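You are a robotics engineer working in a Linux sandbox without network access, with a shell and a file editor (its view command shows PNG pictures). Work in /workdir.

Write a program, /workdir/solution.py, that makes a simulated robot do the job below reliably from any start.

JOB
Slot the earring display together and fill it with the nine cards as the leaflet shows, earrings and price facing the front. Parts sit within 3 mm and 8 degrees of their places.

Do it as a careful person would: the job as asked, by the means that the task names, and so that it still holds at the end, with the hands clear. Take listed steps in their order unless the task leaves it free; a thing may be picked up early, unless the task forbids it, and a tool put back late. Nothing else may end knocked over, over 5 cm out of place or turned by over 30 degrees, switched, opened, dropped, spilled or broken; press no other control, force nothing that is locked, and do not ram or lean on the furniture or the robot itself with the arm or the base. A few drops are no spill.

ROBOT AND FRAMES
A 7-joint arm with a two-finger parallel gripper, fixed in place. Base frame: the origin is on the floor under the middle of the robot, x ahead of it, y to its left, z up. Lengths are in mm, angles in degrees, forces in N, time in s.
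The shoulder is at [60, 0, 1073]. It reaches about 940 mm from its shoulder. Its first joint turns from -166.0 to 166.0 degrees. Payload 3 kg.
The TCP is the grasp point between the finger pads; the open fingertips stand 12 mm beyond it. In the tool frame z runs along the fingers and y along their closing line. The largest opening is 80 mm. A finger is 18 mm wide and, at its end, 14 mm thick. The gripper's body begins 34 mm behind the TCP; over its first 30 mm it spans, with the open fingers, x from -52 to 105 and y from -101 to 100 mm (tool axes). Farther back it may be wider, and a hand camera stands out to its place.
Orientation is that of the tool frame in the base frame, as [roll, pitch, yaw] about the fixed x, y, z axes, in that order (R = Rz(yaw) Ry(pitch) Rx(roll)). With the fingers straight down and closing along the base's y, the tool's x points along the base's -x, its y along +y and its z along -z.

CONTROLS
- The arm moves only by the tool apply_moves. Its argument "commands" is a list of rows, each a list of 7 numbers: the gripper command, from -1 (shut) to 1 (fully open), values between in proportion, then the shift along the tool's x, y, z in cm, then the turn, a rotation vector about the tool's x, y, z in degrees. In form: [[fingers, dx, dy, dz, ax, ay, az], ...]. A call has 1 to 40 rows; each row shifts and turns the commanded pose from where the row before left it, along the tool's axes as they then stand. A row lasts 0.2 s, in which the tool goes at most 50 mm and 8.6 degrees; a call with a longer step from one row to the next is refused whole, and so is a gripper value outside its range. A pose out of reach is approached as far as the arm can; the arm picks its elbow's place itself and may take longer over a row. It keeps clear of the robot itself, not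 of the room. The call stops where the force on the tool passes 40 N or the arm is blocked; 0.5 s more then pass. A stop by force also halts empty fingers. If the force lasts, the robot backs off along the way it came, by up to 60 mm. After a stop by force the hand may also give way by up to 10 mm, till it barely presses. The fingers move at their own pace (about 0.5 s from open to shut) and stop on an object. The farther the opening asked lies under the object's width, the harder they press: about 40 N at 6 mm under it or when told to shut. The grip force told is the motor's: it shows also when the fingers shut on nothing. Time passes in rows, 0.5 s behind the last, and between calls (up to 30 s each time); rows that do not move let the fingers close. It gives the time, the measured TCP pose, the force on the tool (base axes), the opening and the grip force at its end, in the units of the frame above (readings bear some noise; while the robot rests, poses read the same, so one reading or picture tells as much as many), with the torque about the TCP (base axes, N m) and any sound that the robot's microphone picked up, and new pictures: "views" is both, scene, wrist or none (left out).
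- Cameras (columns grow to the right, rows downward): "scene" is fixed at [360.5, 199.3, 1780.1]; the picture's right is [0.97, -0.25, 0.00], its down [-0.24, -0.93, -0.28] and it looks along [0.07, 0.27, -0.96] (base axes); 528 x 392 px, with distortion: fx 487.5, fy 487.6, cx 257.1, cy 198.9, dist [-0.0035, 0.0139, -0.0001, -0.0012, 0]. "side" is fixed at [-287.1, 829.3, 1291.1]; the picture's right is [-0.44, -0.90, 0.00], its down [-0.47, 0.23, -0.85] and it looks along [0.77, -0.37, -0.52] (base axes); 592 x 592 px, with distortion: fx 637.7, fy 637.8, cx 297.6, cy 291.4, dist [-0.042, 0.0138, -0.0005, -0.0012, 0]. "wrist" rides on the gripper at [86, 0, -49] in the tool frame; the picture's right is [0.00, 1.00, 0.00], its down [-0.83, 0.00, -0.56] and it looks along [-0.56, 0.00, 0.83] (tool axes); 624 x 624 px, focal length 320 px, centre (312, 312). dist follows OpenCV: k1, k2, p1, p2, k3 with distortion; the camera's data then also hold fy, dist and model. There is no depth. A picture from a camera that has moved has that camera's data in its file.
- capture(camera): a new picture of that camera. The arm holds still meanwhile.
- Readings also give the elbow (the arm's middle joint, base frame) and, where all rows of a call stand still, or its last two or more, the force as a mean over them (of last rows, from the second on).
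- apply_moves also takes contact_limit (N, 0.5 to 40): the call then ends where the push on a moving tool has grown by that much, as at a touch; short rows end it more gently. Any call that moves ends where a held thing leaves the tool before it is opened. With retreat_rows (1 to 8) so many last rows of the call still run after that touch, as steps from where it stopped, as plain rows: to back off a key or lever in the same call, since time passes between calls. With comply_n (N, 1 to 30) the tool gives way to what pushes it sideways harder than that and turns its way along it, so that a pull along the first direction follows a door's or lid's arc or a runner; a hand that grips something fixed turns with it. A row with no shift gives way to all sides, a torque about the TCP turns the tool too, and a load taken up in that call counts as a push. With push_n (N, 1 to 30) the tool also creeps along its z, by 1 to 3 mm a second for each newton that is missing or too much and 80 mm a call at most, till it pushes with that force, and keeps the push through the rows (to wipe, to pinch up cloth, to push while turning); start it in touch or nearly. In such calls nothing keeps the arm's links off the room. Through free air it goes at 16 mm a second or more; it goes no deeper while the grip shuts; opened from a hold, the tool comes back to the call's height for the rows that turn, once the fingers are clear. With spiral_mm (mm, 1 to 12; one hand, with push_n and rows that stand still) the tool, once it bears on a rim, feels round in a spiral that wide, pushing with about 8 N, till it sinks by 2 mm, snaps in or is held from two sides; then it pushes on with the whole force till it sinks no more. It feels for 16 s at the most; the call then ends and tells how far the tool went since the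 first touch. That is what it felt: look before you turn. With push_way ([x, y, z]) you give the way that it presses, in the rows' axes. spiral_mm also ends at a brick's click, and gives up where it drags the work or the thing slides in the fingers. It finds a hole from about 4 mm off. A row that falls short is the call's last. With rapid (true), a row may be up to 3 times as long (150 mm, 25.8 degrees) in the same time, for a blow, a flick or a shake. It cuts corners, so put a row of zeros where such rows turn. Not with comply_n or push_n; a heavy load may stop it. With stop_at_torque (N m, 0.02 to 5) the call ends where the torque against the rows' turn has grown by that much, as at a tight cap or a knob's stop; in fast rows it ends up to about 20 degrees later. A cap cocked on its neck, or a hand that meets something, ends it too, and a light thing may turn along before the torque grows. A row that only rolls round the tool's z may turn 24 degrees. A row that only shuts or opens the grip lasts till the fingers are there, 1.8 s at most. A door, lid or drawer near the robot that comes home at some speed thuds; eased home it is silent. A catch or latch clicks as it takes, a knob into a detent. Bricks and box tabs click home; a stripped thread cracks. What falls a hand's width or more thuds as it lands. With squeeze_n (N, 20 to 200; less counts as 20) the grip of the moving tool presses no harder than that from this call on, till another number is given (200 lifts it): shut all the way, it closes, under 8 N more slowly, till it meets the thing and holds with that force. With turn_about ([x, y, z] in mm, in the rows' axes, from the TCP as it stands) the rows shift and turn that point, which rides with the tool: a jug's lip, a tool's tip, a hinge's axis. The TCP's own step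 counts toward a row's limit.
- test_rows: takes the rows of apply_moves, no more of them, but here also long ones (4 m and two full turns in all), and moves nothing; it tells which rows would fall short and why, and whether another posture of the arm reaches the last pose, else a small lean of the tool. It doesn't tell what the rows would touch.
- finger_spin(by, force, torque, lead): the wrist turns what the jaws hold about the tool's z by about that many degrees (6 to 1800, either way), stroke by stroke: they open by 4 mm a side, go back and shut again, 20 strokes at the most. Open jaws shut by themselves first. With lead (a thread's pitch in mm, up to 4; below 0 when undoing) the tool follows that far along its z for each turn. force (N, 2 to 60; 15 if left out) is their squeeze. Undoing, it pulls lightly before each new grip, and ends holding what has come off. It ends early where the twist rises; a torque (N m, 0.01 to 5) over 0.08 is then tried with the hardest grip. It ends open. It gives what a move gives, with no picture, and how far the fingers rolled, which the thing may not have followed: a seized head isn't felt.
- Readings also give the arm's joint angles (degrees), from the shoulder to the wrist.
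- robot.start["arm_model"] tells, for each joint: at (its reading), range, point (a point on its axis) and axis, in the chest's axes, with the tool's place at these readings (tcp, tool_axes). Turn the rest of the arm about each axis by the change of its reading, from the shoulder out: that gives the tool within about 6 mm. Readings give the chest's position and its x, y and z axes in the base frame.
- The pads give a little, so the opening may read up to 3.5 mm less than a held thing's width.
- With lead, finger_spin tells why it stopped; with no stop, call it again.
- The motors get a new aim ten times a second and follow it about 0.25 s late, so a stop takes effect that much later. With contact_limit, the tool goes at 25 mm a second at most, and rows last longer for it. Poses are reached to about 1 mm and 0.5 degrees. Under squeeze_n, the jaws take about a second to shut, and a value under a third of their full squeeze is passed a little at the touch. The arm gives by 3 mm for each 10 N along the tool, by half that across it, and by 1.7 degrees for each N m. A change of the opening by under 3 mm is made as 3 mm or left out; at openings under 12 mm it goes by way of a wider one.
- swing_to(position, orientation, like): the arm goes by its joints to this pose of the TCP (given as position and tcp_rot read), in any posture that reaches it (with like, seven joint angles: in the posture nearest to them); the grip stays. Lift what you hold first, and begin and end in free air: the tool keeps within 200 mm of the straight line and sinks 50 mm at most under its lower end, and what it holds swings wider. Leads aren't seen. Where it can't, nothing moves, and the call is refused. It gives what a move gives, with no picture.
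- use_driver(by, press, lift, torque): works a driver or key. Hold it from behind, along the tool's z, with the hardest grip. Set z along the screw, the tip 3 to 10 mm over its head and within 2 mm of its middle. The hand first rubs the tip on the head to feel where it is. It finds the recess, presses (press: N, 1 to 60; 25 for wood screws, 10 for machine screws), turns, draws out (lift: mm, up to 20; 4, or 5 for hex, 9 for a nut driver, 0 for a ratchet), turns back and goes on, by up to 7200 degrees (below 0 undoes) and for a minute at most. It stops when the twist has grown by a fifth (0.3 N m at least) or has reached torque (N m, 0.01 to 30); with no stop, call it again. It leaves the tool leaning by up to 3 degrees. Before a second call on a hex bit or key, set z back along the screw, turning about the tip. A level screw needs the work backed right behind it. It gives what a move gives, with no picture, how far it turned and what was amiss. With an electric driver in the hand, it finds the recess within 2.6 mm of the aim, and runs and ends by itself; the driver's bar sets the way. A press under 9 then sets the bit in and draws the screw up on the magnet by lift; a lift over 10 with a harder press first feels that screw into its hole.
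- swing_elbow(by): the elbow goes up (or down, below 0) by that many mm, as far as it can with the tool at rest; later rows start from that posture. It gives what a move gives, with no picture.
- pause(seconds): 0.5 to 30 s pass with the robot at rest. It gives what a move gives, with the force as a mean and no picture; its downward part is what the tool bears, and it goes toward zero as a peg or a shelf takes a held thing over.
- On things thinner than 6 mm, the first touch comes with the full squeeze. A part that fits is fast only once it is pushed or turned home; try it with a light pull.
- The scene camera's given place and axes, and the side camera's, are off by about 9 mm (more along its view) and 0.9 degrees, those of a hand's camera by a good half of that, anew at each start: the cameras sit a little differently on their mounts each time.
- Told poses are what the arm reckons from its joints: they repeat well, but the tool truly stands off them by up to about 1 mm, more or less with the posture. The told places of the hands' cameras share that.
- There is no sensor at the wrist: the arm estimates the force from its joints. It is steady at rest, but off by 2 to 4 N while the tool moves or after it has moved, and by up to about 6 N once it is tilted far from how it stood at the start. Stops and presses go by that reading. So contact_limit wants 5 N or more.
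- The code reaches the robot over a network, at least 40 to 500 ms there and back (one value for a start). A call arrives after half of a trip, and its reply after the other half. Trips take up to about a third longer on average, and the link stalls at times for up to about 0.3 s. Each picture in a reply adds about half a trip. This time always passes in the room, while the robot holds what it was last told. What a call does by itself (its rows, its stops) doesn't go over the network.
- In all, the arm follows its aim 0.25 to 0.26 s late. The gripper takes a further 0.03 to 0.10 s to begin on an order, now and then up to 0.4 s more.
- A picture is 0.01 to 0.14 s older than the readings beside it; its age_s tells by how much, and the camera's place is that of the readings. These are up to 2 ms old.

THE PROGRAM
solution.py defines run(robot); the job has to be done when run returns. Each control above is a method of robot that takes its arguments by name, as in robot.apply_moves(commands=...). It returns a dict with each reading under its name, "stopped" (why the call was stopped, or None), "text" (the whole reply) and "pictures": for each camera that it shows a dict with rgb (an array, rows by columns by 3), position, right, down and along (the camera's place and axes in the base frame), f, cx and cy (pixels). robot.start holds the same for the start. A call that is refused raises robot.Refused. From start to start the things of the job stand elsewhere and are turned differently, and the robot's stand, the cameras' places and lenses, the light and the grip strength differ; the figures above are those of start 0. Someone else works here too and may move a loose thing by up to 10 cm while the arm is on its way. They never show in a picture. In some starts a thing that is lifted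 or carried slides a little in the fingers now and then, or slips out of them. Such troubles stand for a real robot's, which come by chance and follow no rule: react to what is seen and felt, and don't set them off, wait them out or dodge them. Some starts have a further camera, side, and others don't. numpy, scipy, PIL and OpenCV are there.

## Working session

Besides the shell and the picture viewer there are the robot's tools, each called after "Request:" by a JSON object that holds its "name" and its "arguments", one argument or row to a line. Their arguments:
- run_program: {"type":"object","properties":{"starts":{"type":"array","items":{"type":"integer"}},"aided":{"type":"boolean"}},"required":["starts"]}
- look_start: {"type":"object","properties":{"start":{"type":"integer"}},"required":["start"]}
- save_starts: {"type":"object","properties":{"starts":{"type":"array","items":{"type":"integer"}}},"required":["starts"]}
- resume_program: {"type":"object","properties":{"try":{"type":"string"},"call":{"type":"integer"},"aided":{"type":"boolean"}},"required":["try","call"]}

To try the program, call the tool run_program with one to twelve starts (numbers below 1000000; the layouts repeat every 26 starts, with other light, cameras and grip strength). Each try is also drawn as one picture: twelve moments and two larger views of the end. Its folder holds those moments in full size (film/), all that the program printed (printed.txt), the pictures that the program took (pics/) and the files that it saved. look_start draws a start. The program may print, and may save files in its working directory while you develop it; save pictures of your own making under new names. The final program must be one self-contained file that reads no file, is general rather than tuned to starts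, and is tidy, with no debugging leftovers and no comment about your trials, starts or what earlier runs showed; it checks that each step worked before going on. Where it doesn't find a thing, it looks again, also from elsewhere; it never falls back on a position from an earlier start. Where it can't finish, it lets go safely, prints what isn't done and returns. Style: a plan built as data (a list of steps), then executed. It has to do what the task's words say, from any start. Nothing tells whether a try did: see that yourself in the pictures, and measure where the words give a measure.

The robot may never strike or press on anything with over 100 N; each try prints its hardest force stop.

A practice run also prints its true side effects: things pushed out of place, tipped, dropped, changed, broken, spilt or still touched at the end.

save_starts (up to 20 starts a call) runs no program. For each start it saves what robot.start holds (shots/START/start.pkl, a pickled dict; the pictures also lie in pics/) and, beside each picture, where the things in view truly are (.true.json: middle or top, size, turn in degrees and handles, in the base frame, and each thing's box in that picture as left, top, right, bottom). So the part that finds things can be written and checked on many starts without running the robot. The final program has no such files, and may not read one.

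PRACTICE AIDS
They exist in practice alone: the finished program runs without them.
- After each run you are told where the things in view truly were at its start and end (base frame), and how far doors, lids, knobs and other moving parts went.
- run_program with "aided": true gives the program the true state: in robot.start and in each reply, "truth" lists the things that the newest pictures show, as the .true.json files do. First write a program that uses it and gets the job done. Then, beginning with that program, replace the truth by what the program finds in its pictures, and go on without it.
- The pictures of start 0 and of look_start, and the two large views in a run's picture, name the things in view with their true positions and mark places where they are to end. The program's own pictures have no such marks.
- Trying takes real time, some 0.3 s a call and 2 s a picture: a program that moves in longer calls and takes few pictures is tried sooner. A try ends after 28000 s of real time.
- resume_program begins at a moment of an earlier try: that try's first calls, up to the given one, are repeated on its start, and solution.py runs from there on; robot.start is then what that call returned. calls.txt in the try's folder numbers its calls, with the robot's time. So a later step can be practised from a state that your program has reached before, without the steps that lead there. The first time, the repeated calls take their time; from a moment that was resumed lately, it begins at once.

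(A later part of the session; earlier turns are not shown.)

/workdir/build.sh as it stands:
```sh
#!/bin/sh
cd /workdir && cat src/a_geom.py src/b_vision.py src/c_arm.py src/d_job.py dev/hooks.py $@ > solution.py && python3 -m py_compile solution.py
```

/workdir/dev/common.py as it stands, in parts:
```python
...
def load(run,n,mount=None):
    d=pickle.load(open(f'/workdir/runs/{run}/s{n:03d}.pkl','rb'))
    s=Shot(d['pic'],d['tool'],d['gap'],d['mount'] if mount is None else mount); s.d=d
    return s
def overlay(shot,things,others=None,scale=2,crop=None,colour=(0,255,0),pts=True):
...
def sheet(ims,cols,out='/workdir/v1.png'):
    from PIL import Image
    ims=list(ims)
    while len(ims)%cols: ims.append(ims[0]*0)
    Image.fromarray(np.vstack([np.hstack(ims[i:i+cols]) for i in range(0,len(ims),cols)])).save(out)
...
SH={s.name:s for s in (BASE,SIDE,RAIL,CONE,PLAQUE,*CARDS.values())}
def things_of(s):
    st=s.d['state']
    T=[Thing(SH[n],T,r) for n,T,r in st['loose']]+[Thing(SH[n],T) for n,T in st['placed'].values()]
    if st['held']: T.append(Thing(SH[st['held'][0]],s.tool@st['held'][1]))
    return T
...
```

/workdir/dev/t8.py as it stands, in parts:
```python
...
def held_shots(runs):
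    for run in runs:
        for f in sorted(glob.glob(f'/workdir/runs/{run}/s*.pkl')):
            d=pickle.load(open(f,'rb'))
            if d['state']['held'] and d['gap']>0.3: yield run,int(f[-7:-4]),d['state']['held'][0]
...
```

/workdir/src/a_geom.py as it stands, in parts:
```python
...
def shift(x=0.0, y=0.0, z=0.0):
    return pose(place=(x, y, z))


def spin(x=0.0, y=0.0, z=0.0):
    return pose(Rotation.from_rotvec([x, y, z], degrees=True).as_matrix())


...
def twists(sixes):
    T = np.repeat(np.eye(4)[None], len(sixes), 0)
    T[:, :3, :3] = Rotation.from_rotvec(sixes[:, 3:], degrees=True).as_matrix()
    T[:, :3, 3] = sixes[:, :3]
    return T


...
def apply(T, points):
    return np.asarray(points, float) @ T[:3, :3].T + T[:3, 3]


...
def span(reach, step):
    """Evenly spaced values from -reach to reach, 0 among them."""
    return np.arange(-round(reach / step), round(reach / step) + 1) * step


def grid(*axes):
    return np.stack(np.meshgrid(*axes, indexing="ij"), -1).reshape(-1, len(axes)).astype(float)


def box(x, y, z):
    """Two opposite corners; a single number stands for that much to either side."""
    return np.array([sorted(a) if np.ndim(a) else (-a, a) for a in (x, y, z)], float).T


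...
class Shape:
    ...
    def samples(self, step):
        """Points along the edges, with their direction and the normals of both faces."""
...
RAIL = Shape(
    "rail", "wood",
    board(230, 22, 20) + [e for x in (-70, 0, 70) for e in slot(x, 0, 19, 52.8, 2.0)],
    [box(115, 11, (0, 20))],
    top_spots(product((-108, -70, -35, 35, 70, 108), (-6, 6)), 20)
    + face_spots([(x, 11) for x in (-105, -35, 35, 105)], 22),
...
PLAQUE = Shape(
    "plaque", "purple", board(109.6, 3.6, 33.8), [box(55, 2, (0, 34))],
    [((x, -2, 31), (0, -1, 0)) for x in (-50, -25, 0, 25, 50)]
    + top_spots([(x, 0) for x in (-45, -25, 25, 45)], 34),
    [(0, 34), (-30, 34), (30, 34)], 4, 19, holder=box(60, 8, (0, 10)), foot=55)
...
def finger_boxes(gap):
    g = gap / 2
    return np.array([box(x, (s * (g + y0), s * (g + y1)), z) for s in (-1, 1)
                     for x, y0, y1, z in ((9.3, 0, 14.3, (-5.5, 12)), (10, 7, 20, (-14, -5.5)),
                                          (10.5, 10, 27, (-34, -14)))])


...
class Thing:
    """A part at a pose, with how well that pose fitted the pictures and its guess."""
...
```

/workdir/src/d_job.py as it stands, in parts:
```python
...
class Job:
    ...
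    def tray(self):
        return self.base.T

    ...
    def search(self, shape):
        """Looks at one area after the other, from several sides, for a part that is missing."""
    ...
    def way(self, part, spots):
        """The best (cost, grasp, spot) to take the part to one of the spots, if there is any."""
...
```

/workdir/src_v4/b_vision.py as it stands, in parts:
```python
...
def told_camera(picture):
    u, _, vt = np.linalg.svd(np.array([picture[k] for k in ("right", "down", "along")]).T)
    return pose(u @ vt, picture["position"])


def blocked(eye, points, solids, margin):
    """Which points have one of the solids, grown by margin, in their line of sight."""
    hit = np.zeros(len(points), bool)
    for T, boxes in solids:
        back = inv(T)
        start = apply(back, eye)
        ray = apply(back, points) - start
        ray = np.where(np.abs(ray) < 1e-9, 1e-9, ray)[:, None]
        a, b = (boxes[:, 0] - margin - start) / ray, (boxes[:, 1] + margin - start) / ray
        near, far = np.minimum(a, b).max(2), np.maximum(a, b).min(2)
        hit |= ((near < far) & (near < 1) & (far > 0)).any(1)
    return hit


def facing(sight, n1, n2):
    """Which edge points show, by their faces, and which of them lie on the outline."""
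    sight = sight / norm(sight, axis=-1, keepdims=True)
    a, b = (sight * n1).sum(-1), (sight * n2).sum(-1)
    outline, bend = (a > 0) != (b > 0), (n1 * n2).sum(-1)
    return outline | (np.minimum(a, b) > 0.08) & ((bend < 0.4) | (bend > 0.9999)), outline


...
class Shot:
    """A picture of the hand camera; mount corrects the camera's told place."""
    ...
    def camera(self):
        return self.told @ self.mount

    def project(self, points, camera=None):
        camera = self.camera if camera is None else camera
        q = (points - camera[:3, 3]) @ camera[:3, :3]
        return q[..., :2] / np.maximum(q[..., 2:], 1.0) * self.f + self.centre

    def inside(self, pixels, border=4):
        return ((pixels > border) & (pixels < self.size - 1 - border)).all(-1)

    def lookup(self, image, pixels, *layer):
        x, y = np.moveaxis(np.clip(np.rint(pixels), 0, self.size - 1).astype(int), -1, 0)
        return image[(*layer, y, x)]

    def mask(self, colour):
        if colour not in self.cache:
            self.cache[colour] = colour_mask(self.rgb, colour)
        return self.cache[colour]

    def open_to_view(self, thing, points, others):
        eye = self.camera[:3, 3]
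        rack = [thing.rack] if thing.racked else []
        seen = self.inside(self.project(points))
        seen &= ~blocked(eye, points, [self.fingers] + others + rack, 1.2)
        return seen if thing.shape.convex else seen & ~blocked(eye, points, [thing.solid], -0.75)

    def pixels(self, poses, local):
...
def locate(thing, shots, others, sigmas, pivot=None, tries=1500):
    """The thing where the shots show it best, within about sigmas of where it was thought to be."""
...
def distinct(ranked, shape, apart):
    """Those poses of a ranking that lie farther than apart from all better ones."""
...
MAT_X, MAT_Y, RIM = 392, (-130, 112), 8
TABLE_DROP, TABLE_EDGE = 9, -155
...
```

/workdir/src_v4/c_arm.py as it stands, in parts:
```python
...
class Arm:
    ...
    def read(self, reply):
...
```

View /workdir/v1.png

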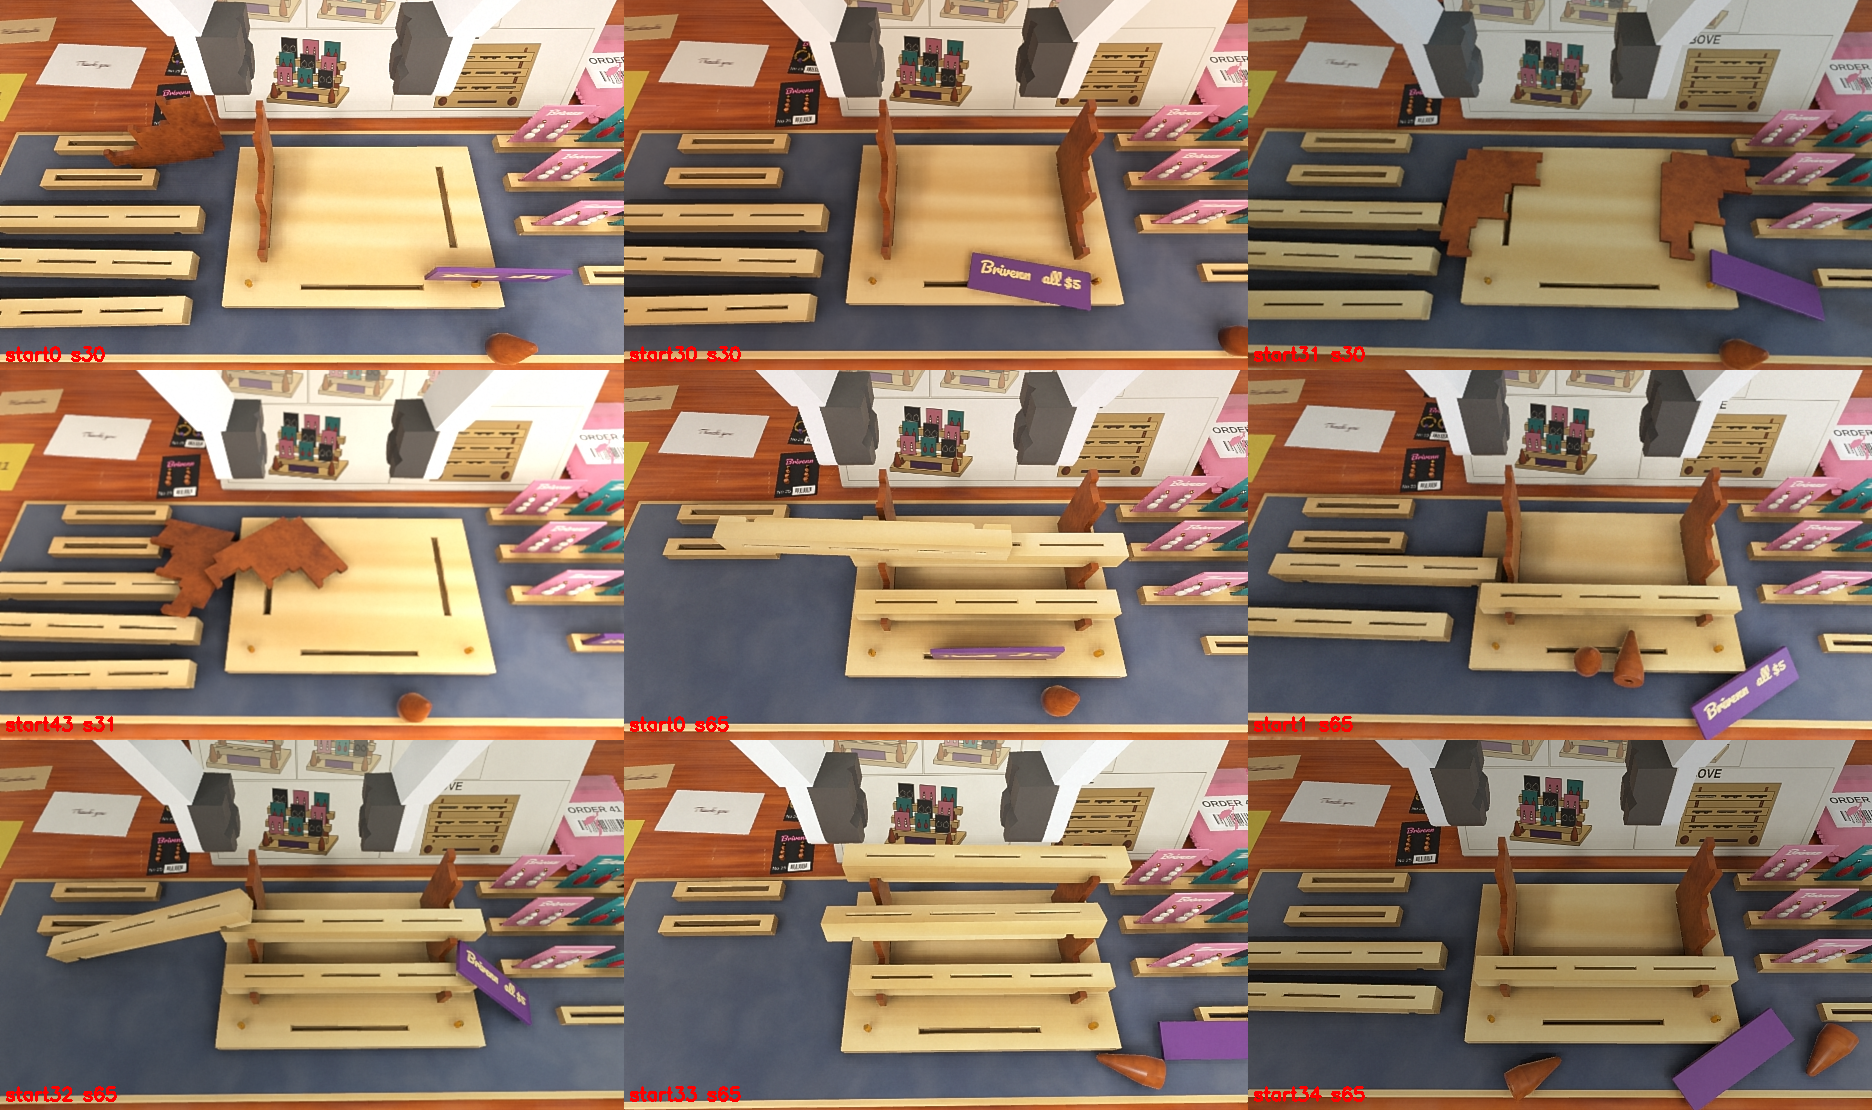

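```bash
cd /workdir && python3 - <<'EOF'
p='src/b_vision.py'; s=open(p).read()
old=s[s.index('def blocked('):s.index('def facing(')]
new='''def first_hit(eye, rays, solids, margin=0.0):
    """After how many of its lengths each ray meets one of the solids, grown by margin."""
    first = np.full(len(rays), np.inf)
    for T, boxes in solids:
        start, ray = apply(inv(T), eye), rays @ T[:3, :3]
        ray = np.where(np.abs(ray) < 1e-9, 1e-9, ray)[:, None]
        a, b = (boxes[:, 0] - margin - start) / ray, (boxes[:, 1] + margin - start) / ray
        near, far = np.minimum(a, b).max(2), np.maximum(a, b).min(2)
        first = np.minimum(first, np.where((near < far) & (far > 0), near, np.inf).min(1))
    return first


'''
s=s.replace(old,new)
s=s.replace('''        seen &= ~blocked(eye, points, [self.fingers] + others + rack, 1.2)
        return seen if thing.shape.convex else seen & ~blocked(eye, points, [thing.solid], -0.75)
''','''        seen &= first_hit(eye, points - eye, [self.fingers] + others + rack, 1.2) > 1
        return seen & (thing.shape.convex or first_hit(eye, points - eye, [thing.solid], -0.75) > 1)
''')
open(p,'w').write(s)
EOF
cat > dev/hunt.py <<'EOF'
class Clues:
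    """What a shot tells of where a part of some colour is, besides the known things."""

    def __init__(self, shot, colour, alike, others):
        self.shot, camera = shot, shot.camera
        pixels = grid(*(np.arange(0, n, 3) + 1 for n in shot.size))
        rays = np.c_[(pixels - shot.centre) / shot.f, np.ones(len(pixels))] @ camera[:3, :3].T
        alike, others = (
            cv2.resize(np.float32(first_hit(camera[:3, 3], rays, solids, 1.0))
                       .reshape(-(-shot.size // 3)).T, tuple(shot.size),
                       interpolation=cv2.INTER_NEAREST) for solids in (alike, [shot.fingers] + others))
        self.depth = np.minimum(alike, others)
        votes = np.float32(shot.mask(colour) * np.where(alike < others, NEUTRAL, 1))
        self.votes = sum(cv2.GaussianBlur(votes, (0, 0), blur) for blur in (1, 1, 6)) / 3

    def at(self, points):
        shot = self.shot
        pixels = shot.project(points)
        depth = (points - shot.camera[:3, 3]) @ shot.camera[:3, 2]
        seen = shot.inside(pixels) & (depth < shot.lookup(self.depth, pixels) + 4)
        return np.where(seen, shot.lookup(self.votes, pixels), NEUTRAL), seen, pixels

NEUTRAL=0.55
def hunt(shape, shots, alike, others, centre, verbose=False):
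    random = np.random.default_rng(0)
    clues = [Clues(shot, shape.colour, alike, others) for shot in shots]
    edge, along, n1, n2 = shape.samples(3.0)
    pick = random.permutation(len(edge))[:70]
    edge, along, n1, n2 = edge[pick], along[pick], n1[pick], n2[pick]
    inner = edge - np.minimum(1.5, shape.width / 2) * n2 - 1.5 * n1
    def placed(poses, local): return np.einsum('pij,nj->pni', poses[:, :3, :3], local) + poses[:, None, :3, 3]
    def score(poses, edges):
        points = placed(poses, inner); total = 0
        for clue in clues:
            votes, seen, _ = clue.at(points)
            total = total + votes.mean(1)
            if edges:
                shot = clue.shot
                pixels = shot.pixels(poses, edge); way = shot.pixels(poses, edge + 0.5 * along) - pixels
                sight = (inv(poses) @ shot.camera)[:, None, :3, 3] - edge
                outline = facing(sight, n1, n2)[1]
                layer = np.rint(np.arctan2(way[..., 1], way[..., 0]) / (np.pi / 8)).astype(int) % 8
                total = total + edges * (shot.lookup(shot.edges, pixels, layer) * outline * seen).sum(1) / (outline.sum(1)+1)
        return total / len(clues)
    points = centre + random.uniform((-150, -150, -10), (150, 150, 150), (200000, 3))
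    votes = np.mean([clue.at(points)[0] for clue in clues], 0)
    points = points[np.argsort(-votes)[:400]]
    poses = twists(np.c_[points[random.integers(400, size=12000)], Rotation.random(12000, random).as_rotvec(degrees=True)])
    poses[:, :3, 3] -= np.einsum('pij,pj->pi', poses[:, :3, :3], inner[random.integers(len(inner), size=12000)])
    poses = poses[np.argsort(-score(poses, 0))[:150]]
    about = shift(*shape.middle)
    arms = norm(np.cross(np.eye(3)[:, None], shape.corners - shape.middle), axis=2).max(1)
    for i,size in enumerate(np.geomspace(8, 0.6, 36)):
        sigmas = size * np.r_[1, 1, 1, np.degrees(1 / arms)]
        moves = random.normal(0, sigmas, (len(poses) * 16, 6)) * (random.random((len(poses) * 16, 6))<.6)
        moves[::16] = 0
        tries = np.repeat(poses, 16, 0) @ about @ twists(moves) @ inv(about)
        scores = score(tries, 0.6*(size<4)).reshape(-1, 16)
        poses = tries.reshape(-1, 16, 4, 4)[np.arange(len(poses)), scores.argmax(1)]
        order = np.argsort(-scores.max(1))[:max(20, int(len(poses) * 0.95))]
        poses = poses[order]
    if verbose: print(scores.max(1)[order][:8])
    return poses
EOF
cat > dev/th.py <<'EOF'
exec(open('/workdir/dev/common.py').read()); exec(open('/workdir/dev/hunt.py').read())
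import re
GROUND = np.array([box(MAT_X + RIM, (MAT_Y[0] - RIM, MAT_Y[1] + RIM), (-50, 0)),box(900, (TABLE_EDGE, 600), (-50, -TABLE_DROP))])
ims=[]
for path in sorted(glob.glob('/workdir/runs/'+sys.argv[1])):
  run=os.path.basename(path)
  for l in open(path+'/log.txt'):
    m=re.search(r'VIEWS (.*) \| (\d+) (\d+) \((.*)\)',l)
    if not m or m.group(1) not in sys.argv[2] or int(m.group(3))<int(m.group(2)): continue
    shape=SH[m.group(1)]; shots=[load(run,n) for n in range(int(m.group(2)),int(m.group(3))+1)]
    st=shots[0].d['state']; tray=st['tray']; T=things_of(shots[0]); p=np.array(m.group(4).split(),float)
    racks=[t.rack for t in T if t.racked]+[Thing(SH[n],E,True).rack for n,E in st['emptied']]
    G=[(tray,GROUND[:1])],[(tray,GROUND[1:])]
    alike=[t.solid for t in T if t.shape.colour==shape.colour]+racks*(shape.colour=='wood')+G[1]*(shape.colour=='brown')
    others=[t.solid for t in T if t.shape.colour!=shape.colour]+racks*(shape.colour!='wood')+G[0]+G[1]*(shape.colour!='brown')
    t0=time.time(); poses=hunt(shape,shots,alike,others,apply(tray,(p[0],p[1],0))); t1=time.time()
    hid=[t.solid for t in T]
    fits=[locate(Thing(shape,P),shots,hid,(1.5,1.5,1.5,2,2,2),P@shift(*shape.middle),200) for P in islice(distinct(poses,shape,4),4)]
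    b=max(fits,key=lambda t:t.quality)
    print(run,shape.name,len(shots),np.round([f.quality for f in fits],2),apply(inv(tray),b.middle).round(),'%.1f %.1f'%(t1-t0,time.time()-t1))
    ims.append(overlay(shots[0],[b],hid,1,(b.middle,155)))
sheet(ims,6)
EOF
python3 dev/th.py '02[12]_*' 'side rail plaque'
```

```text
021_start0 side 4 [0.85 0.38 0.36 0.36] [-202.   77.   46.] 3.2 3.9
021_start0 plaque 4 [0.99 0.99 0.99 0.39] [113. -60.  31.] 3.3 2.9
021_start30 side 4 [0.27 0.25 0.63 0.35] [90. 15. 42.] 3.3 3.8
021_start30 plaque 4 [0.4  0.98 0.56 0.65] [ 42. -66.  12.] 3.3 3.2
021_start31 side 4 [0.24 0.27 0.32 0.24] [-145.   10.   10.] 3.6 4.3
021_start31 side 4 [0.26 0.13 0.32 0.17] [104.   5.  14.] 4.1 4.4
021_start31 plaque 4 [0.99 0.99] [154. -64.  15.] 3.9 1.8
021_start43 side 4 [0.36 0.31 0.31 0.43] [-204.   66.   16.] 3.9 4.7
021_start43 side 4 [0.37 0.26 0.26 0.27] [-83.  18.  36.] 3.6 4.4
021_start43 plaque 4 [0.44 0.45 0.16 0.38] [266. -52. -22.] 3.7 3.4
022_start0 rail 4 [0.49 0.39 0.49 0.5 ] [-35. 146.  23.] 4.3 5.3
022_start0 plaque 4 [0.12 0.43 0.08 0.57] [180.  39.  80.] 3.9 3.2
022_start1 rail 4 [0.96 0.97 0.75 0.75] [-265.  -45.   10.] 4.1 5.5
022_start1 rail 4 [0.79 0.95 0.73 0.87] [-219.    9.   18.] 4.1 5.7
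022_start1 plaque 4 [0.97 0.96 0.69 0.64] [ 124. -102.    9.] 4.0 3.5
022_start32 rail 4 [0.28 0.52 0.48 0.36] [-35. 153.  13.] 4.1 5.4
022_start32 plaque 4 [0.94 0.94 0.47 0.52] [138. -32.  32.] 3.8 3.4
022_start33 rail 4 [0.64 0.52 0.61 0.58] [164. 191.  32.] 3.8 4.4
022_start33 rail 4 [0.98 0.7  0.54 0.38] [ 3. 53. 97.] 3.8 5.6
022_start33 plaque 4 [0.95 0.62 0.38 0.26] [222. -77.   6.] 3.9 3.5
022_start34 rail 4 [0.98 0.47 0.48 0.45] [-272.  -44.   10.] 4.2 5.4
022_start34 rail 4 [0.96 0.89 0.84 0.96] [-273.   -1.   10.] 4.3 5.9
022_start34 plaque 4 [0.86 0.86 0.86 0.86] [ 114. -100.   11.] 4.0 3.9
```

View /workdir/v1.png

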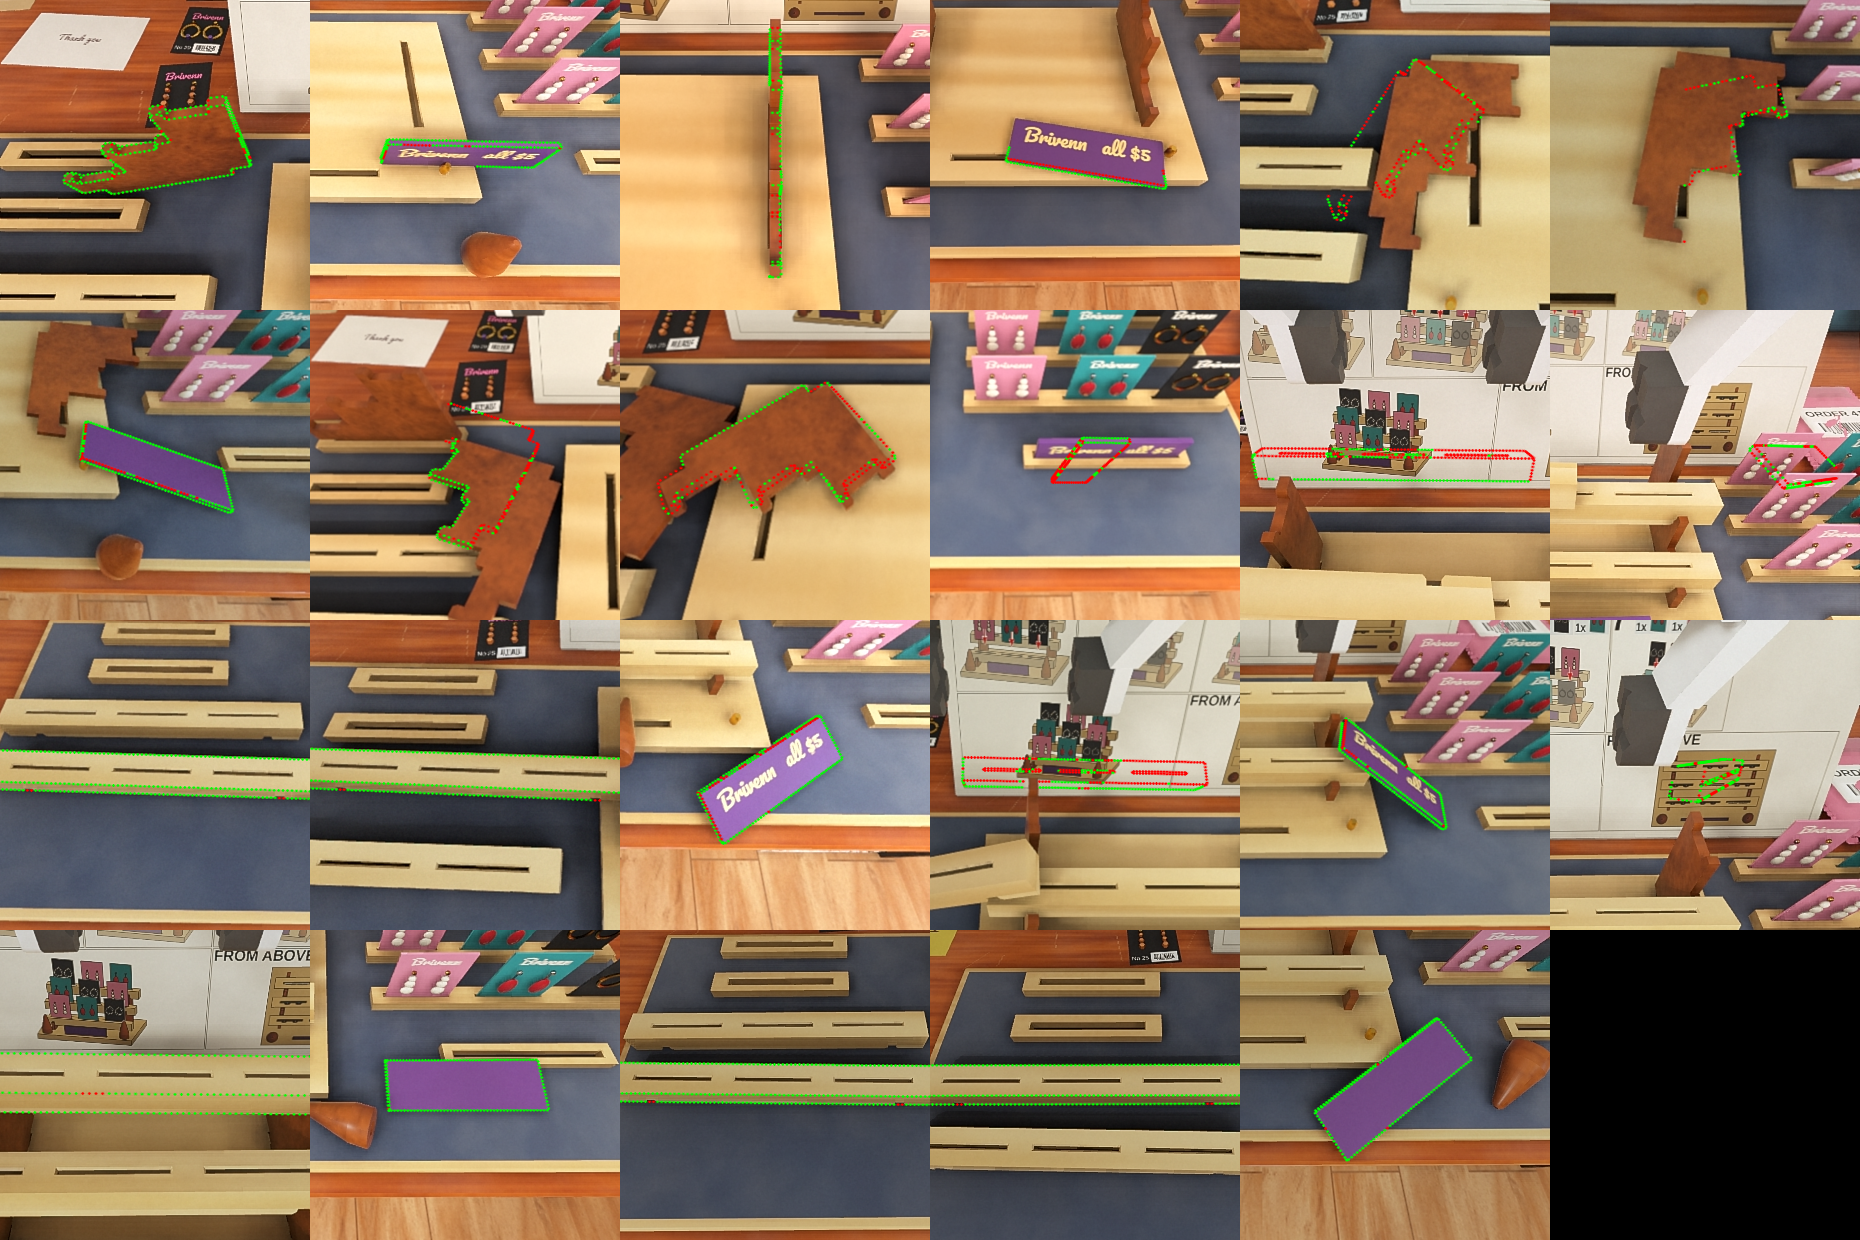

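```bash
cd /workdir && cat > dev/hunt.py <<'EOF'
from scipy.ndimage import gaussian_filter
VOXEL, UNSEEN = 2.0, 0.7

def depth_map(shot, solids):
    pixels = grid(*(np.arange(1, n, 3) for n in shot.size))
    rays = np.c_[(pixels - shot.centre) / shot.f, np.ones(len(pixels))] @ shot.camera[:3, :3].T
    depth = first_hit(shot.camera[:3, 3], rays, solids, 0.5).reshape((shot.size + 1) // 3).T
    return cv2.resize(np.float32(depth), tuple(shot.size), interpolation=cv2.INTER_NEAREST)

def hull(shape, shots, alike, others, points):
    share = np.ones(len(points), np.float32)
    for shot in shots:
        known, rest = depth_map(shot, alike), depth_map(shot, [shot.fingers] + others)
        votes = cv2.GaussianBlur(np.float32(shot.mask(shape.colour)), (0, 0), 1)
        votes = 0.15 + votes * np.where(known < rest, UNSEEN - 0.15, 0.85)
        pixels = shot.project(points)
        depth = apply(inv(shot.camera), points)[:, 2]
        seen = shot.inside(pixels) & (depth < shot.lookup(np.minimum(known, rest), pixels) + 3)
        share *= np.where(seen, shot.lookup(votes, pixels), UNSEEN)
    return share

def hunt(shape, shots, alike, others, region, verbose=False):
    random = np.random.default_rng(0)
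    axes = span(140, VOXEL), span(140, VOXEL), np.arange(-14, 180, VOXEL)
    corner = region @ shift(*(a[0] for a in axes))
    cells = grid(*axes)
    volume = hull(shape, shots, alike, others, apply(region, cells)).reshape([len(a) for a in axes])
    for T, boxes in alike + others:
        pass
    volume = np.pad(volume[1:-1,1:-1,1:-1], 1)
    edge, along, n1, n2 = shape.samples(3.0)[:, random.permutation(len(shape.samples(3.0)[0]))[:80]]
    inner, outer = edge - 1.5 * n1 - min(1.5, shape.width / 2) * n2, edge + 3.5 * n1 + 1.5 * n2
    def at(volume, poses, local):
        q = np.float32(inv(corner) @ poses)[:, :3] @ np.float32(np.c_[local, np.ones(len(local))].T)
        i = np.clip(np.rint(q / VOXEL).astype(int), 0, np.array(volume.shape)[:, None] - 1)
        return volume[i[:, 0], i[:, 1], i[:, 2]].mean(1)
    def score(volume, poses):
        return at(volume, poses, inner) - 0.7 * at(volume, poses, outer)
    soft = gaussian_filter(volume, 1.5)
    seeds = apply(region, cells[np.argsort(-soft.ravel())[:3000]])
    N=60000
    poses = twists(np.c_[seeds[random.integers(3000, size=N)], Rotation.random(N, random).as_rotvec(degrees=True)])
    poses[:, :3, 3] -= np.einsum('pij,pj->pi', poses[:, :3, :3], inner[random.integers(len(inner), size=N)])
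    poses = poses[np.argsort(-at(soft, poses, inner))[:600]]
    about = shift(*shape.middle)
    arms = norm(np.cross(np.eye(3)[:, None], shape.corners - shape.middle), axis=2).max(1)
    for size in np.geomspace(10, 0.7, 50):
        sigmas = size * np.r_[1, 1, 1, np.degrees(1 / arms)]
        moves = random.normal(0, sigmas, (len(poses) * 16, 6)) * (random.random((len(poses) * 16, 6))<.5)
        moves[::16] = 0
        tries = np.repeat(poses, 16, 0) @ about @ twists(moves) @ inv(about)
        scores = score(soft if size > 3 else volume, tries).reshape(-1, 16)
        poses = tries.reshape(-1, 16, 4, 4)[np.arange(len(poses)), scores.argmax(1)]
        order = np.argsort(-scores.max(1))[:int(len(poses) * 0.95)]
        poses = poses[order]
    if verbose: print(scores.max(1)[order][:8])
    return poses
EOF
python3 - <<'EOF'
s=open('/workdir/dev/th.py').read()
s=s.replace("apply(tray,(p[0],p[1],0)))","tray@shift(p[0],p[1],0))")
s=s.replace("    t0=time.time()","    others+=[(tray@shift(0,144,0)@spin(x=-30),box(218,(0,20),(-12,420))[None])]\n    t0=time.time()")
s=s.replace("(1.5,1.5,1.5,2,2,2),P@shift(*shape.middle),200)","(2,2,2,3,2,2),P@shift(*shape.middle),600)")
open('/workdir/dev/th.py','w').write(s)
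EOF
python3 dev/th.py '02[12]_*' 'side rail plaque'
```

```text
021_start0 side 4 [0.51 0.86 0.62 0.37] [-202.   77.   46.] 4.0 5.6
021_start0 plaque 4 [0.99 0.99 0.99 0.71] [113. -60.  31.] 3.9 4.0
021_start30 side 4 [0.93 0.43 0.35 0.26] [90. 15. 50.] 3.7 5.4
021_start30 plaque 4 [0.97 0.97] [ 42. -65.  15.] 3.8 1.8
021_start31 side 4 [0.9  0.9  0.24 0.25] [-105.   16.   16.] 3.8 5.6
021_start31 side 4 [0.91 0.33 0.66 0.33] [112.  15.  16.] 3.7 5.1
021_start31 plaque 4 [0.99 0.99] [154. -64.  15.] 3.5 2.0
021_start43 side 4 [0.89 0.35] [-182.   22.   25.] 3.5 2.7
021_start43 side 4 [0.89 0.89 0.42 0.27] [-83.  17.  24.] 3.4 5.0
021_start43 plaque 4 [0.83 0.83 0.43 0.43] [276. -54.  16.] 3.2 3.5
022_start0 rail 4 [0.47 0.53 0.46 0.52] [-23. 150.  16.] 4.0 6.3
022_start0 plaque 4 [0.97 0.51 0.51 0.49] [  8. -68.  26.] 3.7 3.3
022_start1 rail 4 [0.62 0.61] [-265.  -45.   10.] 4.6 3.3
022_start1 rail 4 [0.54 0.54 0.52] [-241.   10.   16.] 4.4 4.9
022_start1 plaque 4 [0.96 0.97 0.96] [ 124. -102.    9.] 3.9 3.0
022_start32 rail 4 [0.54 0.26 0.47 0.42] [-133.   15.   78.] 3.9 6.2
022_start32 plaque 4 [0.95 0.94 0.4  0.94] [138. -32.  32.] 4.0 4.1
022_start33 rail 4 [0.43 0.42 0.46 0.44] [ 19. 146.  20.] 4.1 6.3
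022_start33 rail 4 [0.57 0.5  0.78 0.81] [ 3. 53. 97.] 4.4 6.2
022_start33 plaque 4 [0.95 0.95 0.96 0.96] [222. -77.   6.] 3.7 3.7
022_start34 rail 4 [0.75 0.49 0.75] [-272.  -45.    9.] 3.8 4.2
022_start34 rail 4 [0.64 0.7  0.71 0.72] [-272.  -45.   15.] 3.9 6.1
022_start34 plaque 4 [0.86 0.86] [ 114. -100.   11.] 3.6 1.9
```

```bash
cd /workdir && python3 - <<'EOF'
s=open('dev/hunt.py').read()
s=s.replace("VOXEL, UNSEEN = 2.0, 0.7","VOXEL, UNSEEN, ALIKE = 2.0, 0.62, 0.8")
s=s.replace("np.where(known < rest, UNSEEN - 0.15, 0.85)","np.where(known < rest, ALIKE - 0.15, 0.85)")
s=s.replace("    soft = gaussian_filter","""    def outline(shot, poses):
        pixels = shot.pixels(poses, edge); way = shot.pixels(poses, edge + 0.5 * along) - pixels
        shown = facing((inv(poses) @ shot.camera)[:, None, :3, 3] - edge, n1, n2)[0]
        layer = np.rint(np.arctan2(way[..., 1], way[..., 0]) / (np.pi / 8)).astype(int) % 8
        return (shot.lookup(shot.edges, pixels, layer) * shown * shot.inside(pixels)).sum(1) / (shown.sum(1) + 1)
    soft = gaussian_filter""")
s=s.replace("        scores = score(soft if size > 3 else volume, tries).reshape(-1, 16)","""        scores = score(soft if size > 3 else volume, tries)
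        if size < 3:
            scores += 0.5 * np.mean([outline(shot, tries) for shot in shots], 0)
        scores = scores.reshape(-1, 16)""")
s=s.replace("        moves[::16] = 0\n","        moves[::16] = 0\n        if shape is RAIL: moves[1::16] = 0; moves[1::16, 3] = 90 * random.integers(1, 4, len(poses))\n")
open('dev/hunt.py','w').write(s)
s=open('/workdir/dev/th.py').read()
s=s.replace("+G[1]*(shape.colour=='brown')\n","+G[1]\n").replace("+G[1]*(shape.colour!='brown')","").replace("    others+=[(tray","    alike+=[(tray")
s=s.replace("G=[(tray,GROUND[:1])],[(tray,GROUND[1:])]","G=[(tray,box(MAT_X,MAT_Y,(-50,0.1))[None])],[(tray,GROUND)]")
open('/workdir/dev/th.py','w').write(s)
EOF
python3 dev/th.py '02[12]_*' 'side rail plaque'
```

```text
021_start0 side 4 [0.85 0.52] [-202.   77.   45.] 5.5 2.5
021_start0 plaque 4 [0.99 0.99 0.99 0.7 ] [113. -60.  31.] 5.6 3.8
021_start30 side 4 [0.93 0.51 0.77 0.34] [90. 15. 50.] 6.0 5.1
021_start30 plaque 4 [0.39 0.97] [ 42. -65.  15.] 5.0 1.7
021_start31 side 4 [0.91 0.55 0.27 0.26] [-105.   16.   16.] 5.3 4.9
021_start31 side 4 [0.91 0.61 0.33 0.3 ] [112.  15.  16.] 5.4 4.9
021_start31 plaque 4 [1.   0.99] [154. -64.  15.] 5.1 1.7
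021_start43 side 4 [0.9  0.49 0.35 0.35] [-182.   22.   25.] 5.2 4.7
021_start43 side 4 [0.89 0.89 0.28 0.28] [-83.  17.  24.] 5.0 4.5
021_start43 plaque 4 [0.83] [276. -54.  16.] 4.8 0.8
022_start0 rail 4 [0.6  0.65 0.62 0.6 ] [-44.  10.  86.] 5.0 5.5
022_start0 plaque 4 [0.97 0.6  0.53 0.41] [  8. -68.  26.] 4.9 3.1
022_start1 rail 4 [0.97] [-265.  -45.   10.] 5.1 1.3
022_start1 rail 4 [0.52 0.54] [-241.   10.   16.] 5.8 3.1
022_start1 plaque 4 [0.97 0.96] [ 124. -102.    9.] 5.6 2.0
022_start32 rail 4 [0.97 0.72 0.96 0.84] [-196.   16.   53.] 5.9 6.6
022_start32 plaque 4 [0.94 0.95] [138. -32.  32.] 5.8 2.0
022_start33 rail 4 [0.96] [-17.  11.  73.] 5.8 1.7
022_start33 rail 4 [0.97 0.98 0.97 0.98] [ 3. 53. 97.] 5.9 6.2
022_start33 plaque 4 [0.94 0.94] [222. -77.   6.] 5.7 1.9
022_start34 rail 4 [0.98 0.75] [-272.  -44.   10.] 6.2 3.2
022_start34 rail 4 [0.96 0.63 0.75 0.56] [-273.   -1.   10.] 6.1 6.5
022_start34 plaque 4 [0.86 0.87] [ 114. -100.   11.] 5.9 2.0
```

```bash
cd /workdir && cat > dev/marks.py <<'EOF'
exec(open('/workdir/dev/common.py').read())
acc={}
for run in ('019_start29','019_start32','019_start34'):
    for f in sorted(glob.glob(f'/workdir/runs/{run}/s*.pkl'))[55:130]:
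        n=int(f[-7:-4]); d=pickle.load(open(f,'rb'))
        if d['state']['held']: continue
        s=Shot.__new__(Shot); p=d['pic']; s.rgb,s.f=p['rgb'],320.; s.centre=np.array([311.5,311.5]); s.size=np.array([624,624]); s.told,s.mount=told_camera(p),d['mount']; s.fingers=(d['tool'],finger_boxes(d['gap'])); s.d=d
        T=things_of(s)
        for t in T:
            if not ('card' in t.shape.name or t.shape is PLAQUE) or t.racked: continue
            sight=apply(inv(t.T),s.camera[:3,3])-t.shape.middle
            if norm(sight)>190 or -sight[1]<.35*norm(sight): continue
            u,v=np.meshgrid(np.arange(-58,58,.25),np.arange(75,-3,-.25)); P=apply(t.T,np.stack([u,0*u-t.shape.width/2,v],-1).reshape(-1,3))
            ok=s.open_to_view(t,P[::7],[o.solid for o in T if o is not t]); ok=np.repeat(ok,7)[:len(P)].reshape(u.shape)
            im=cv2.remap(s.rgb,s.project(P).reshape(*u.shape,2).astype(np.float32),None,cv2.INTER_LINEAR).astype(float)
            a=acc.setdefault(t.shape.name,[0,0]); a[0]=a[0]+im*ok[...,None]; a[1]=a[1]+ok[...,None]
ims=[]
for k,(a,w) in acc.items():
    im=np.uint8(a/np.maximum(w,1)).copy()
    for z in range(0,80,10): cv2.putText(im,'-%d'%z,(0,int((75-z)*4)+4),0,.4,(255,255,0),1)
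    for x in range(-50,60,10): cv2.putText(im,'|%d'%x,(int((x+58)*4)-1,308),0,.35,(255,255,0),1)
    ims.append(im)
sheet(ims,4)
EOF
python3 dev/marks.py
```

```text
(no output)
```

View /workdir/v1.png

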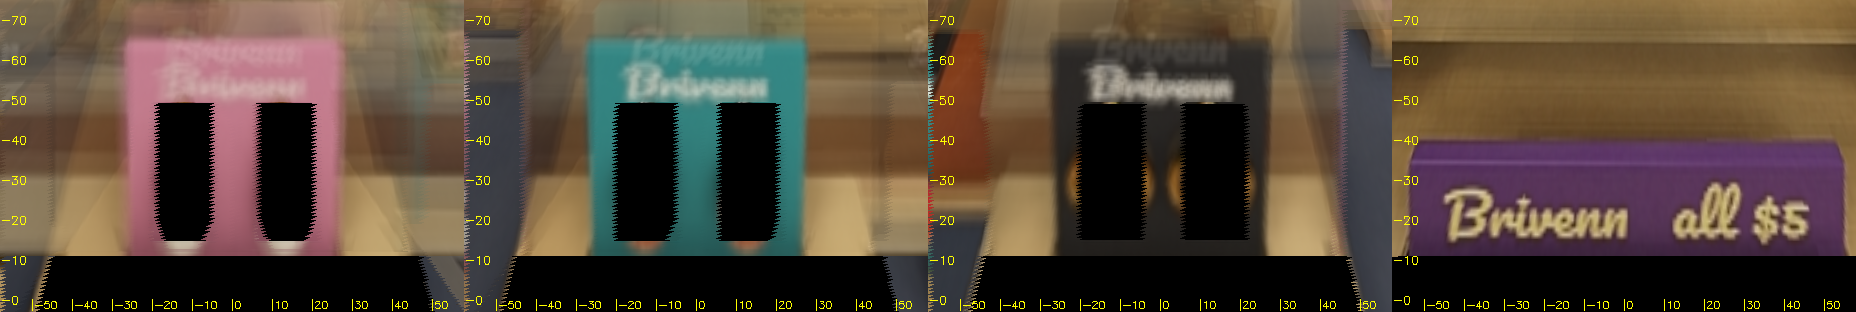

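```bash
cd /workdir && python3 - <<'EOF'
s=open('dev/marks.py').read()
s=s.replace("        T=things_of(s)\n","""        last=pickle.load(open(sorted(glob.glob(f'/workdir/runs/{run}/s*.pkl'))[-1],'rb'))['state']
        fix=d['state']['tray']@inv(last['tray'])
        d['state']['placed']={k:(v[0],fix@last['placed'][k][1]) for k,v in d['state']['placed'].items()}
        T=things_of(s)
""").replace("ok=s.open_to_view(t,P[::7],","ok=s.open_to_view(Thing(RAIL,t.T),P[::7],")
open('dev/marks.py','w').write(s)
EOF
python3 dev/marks.py
```

```text
(no output)
```

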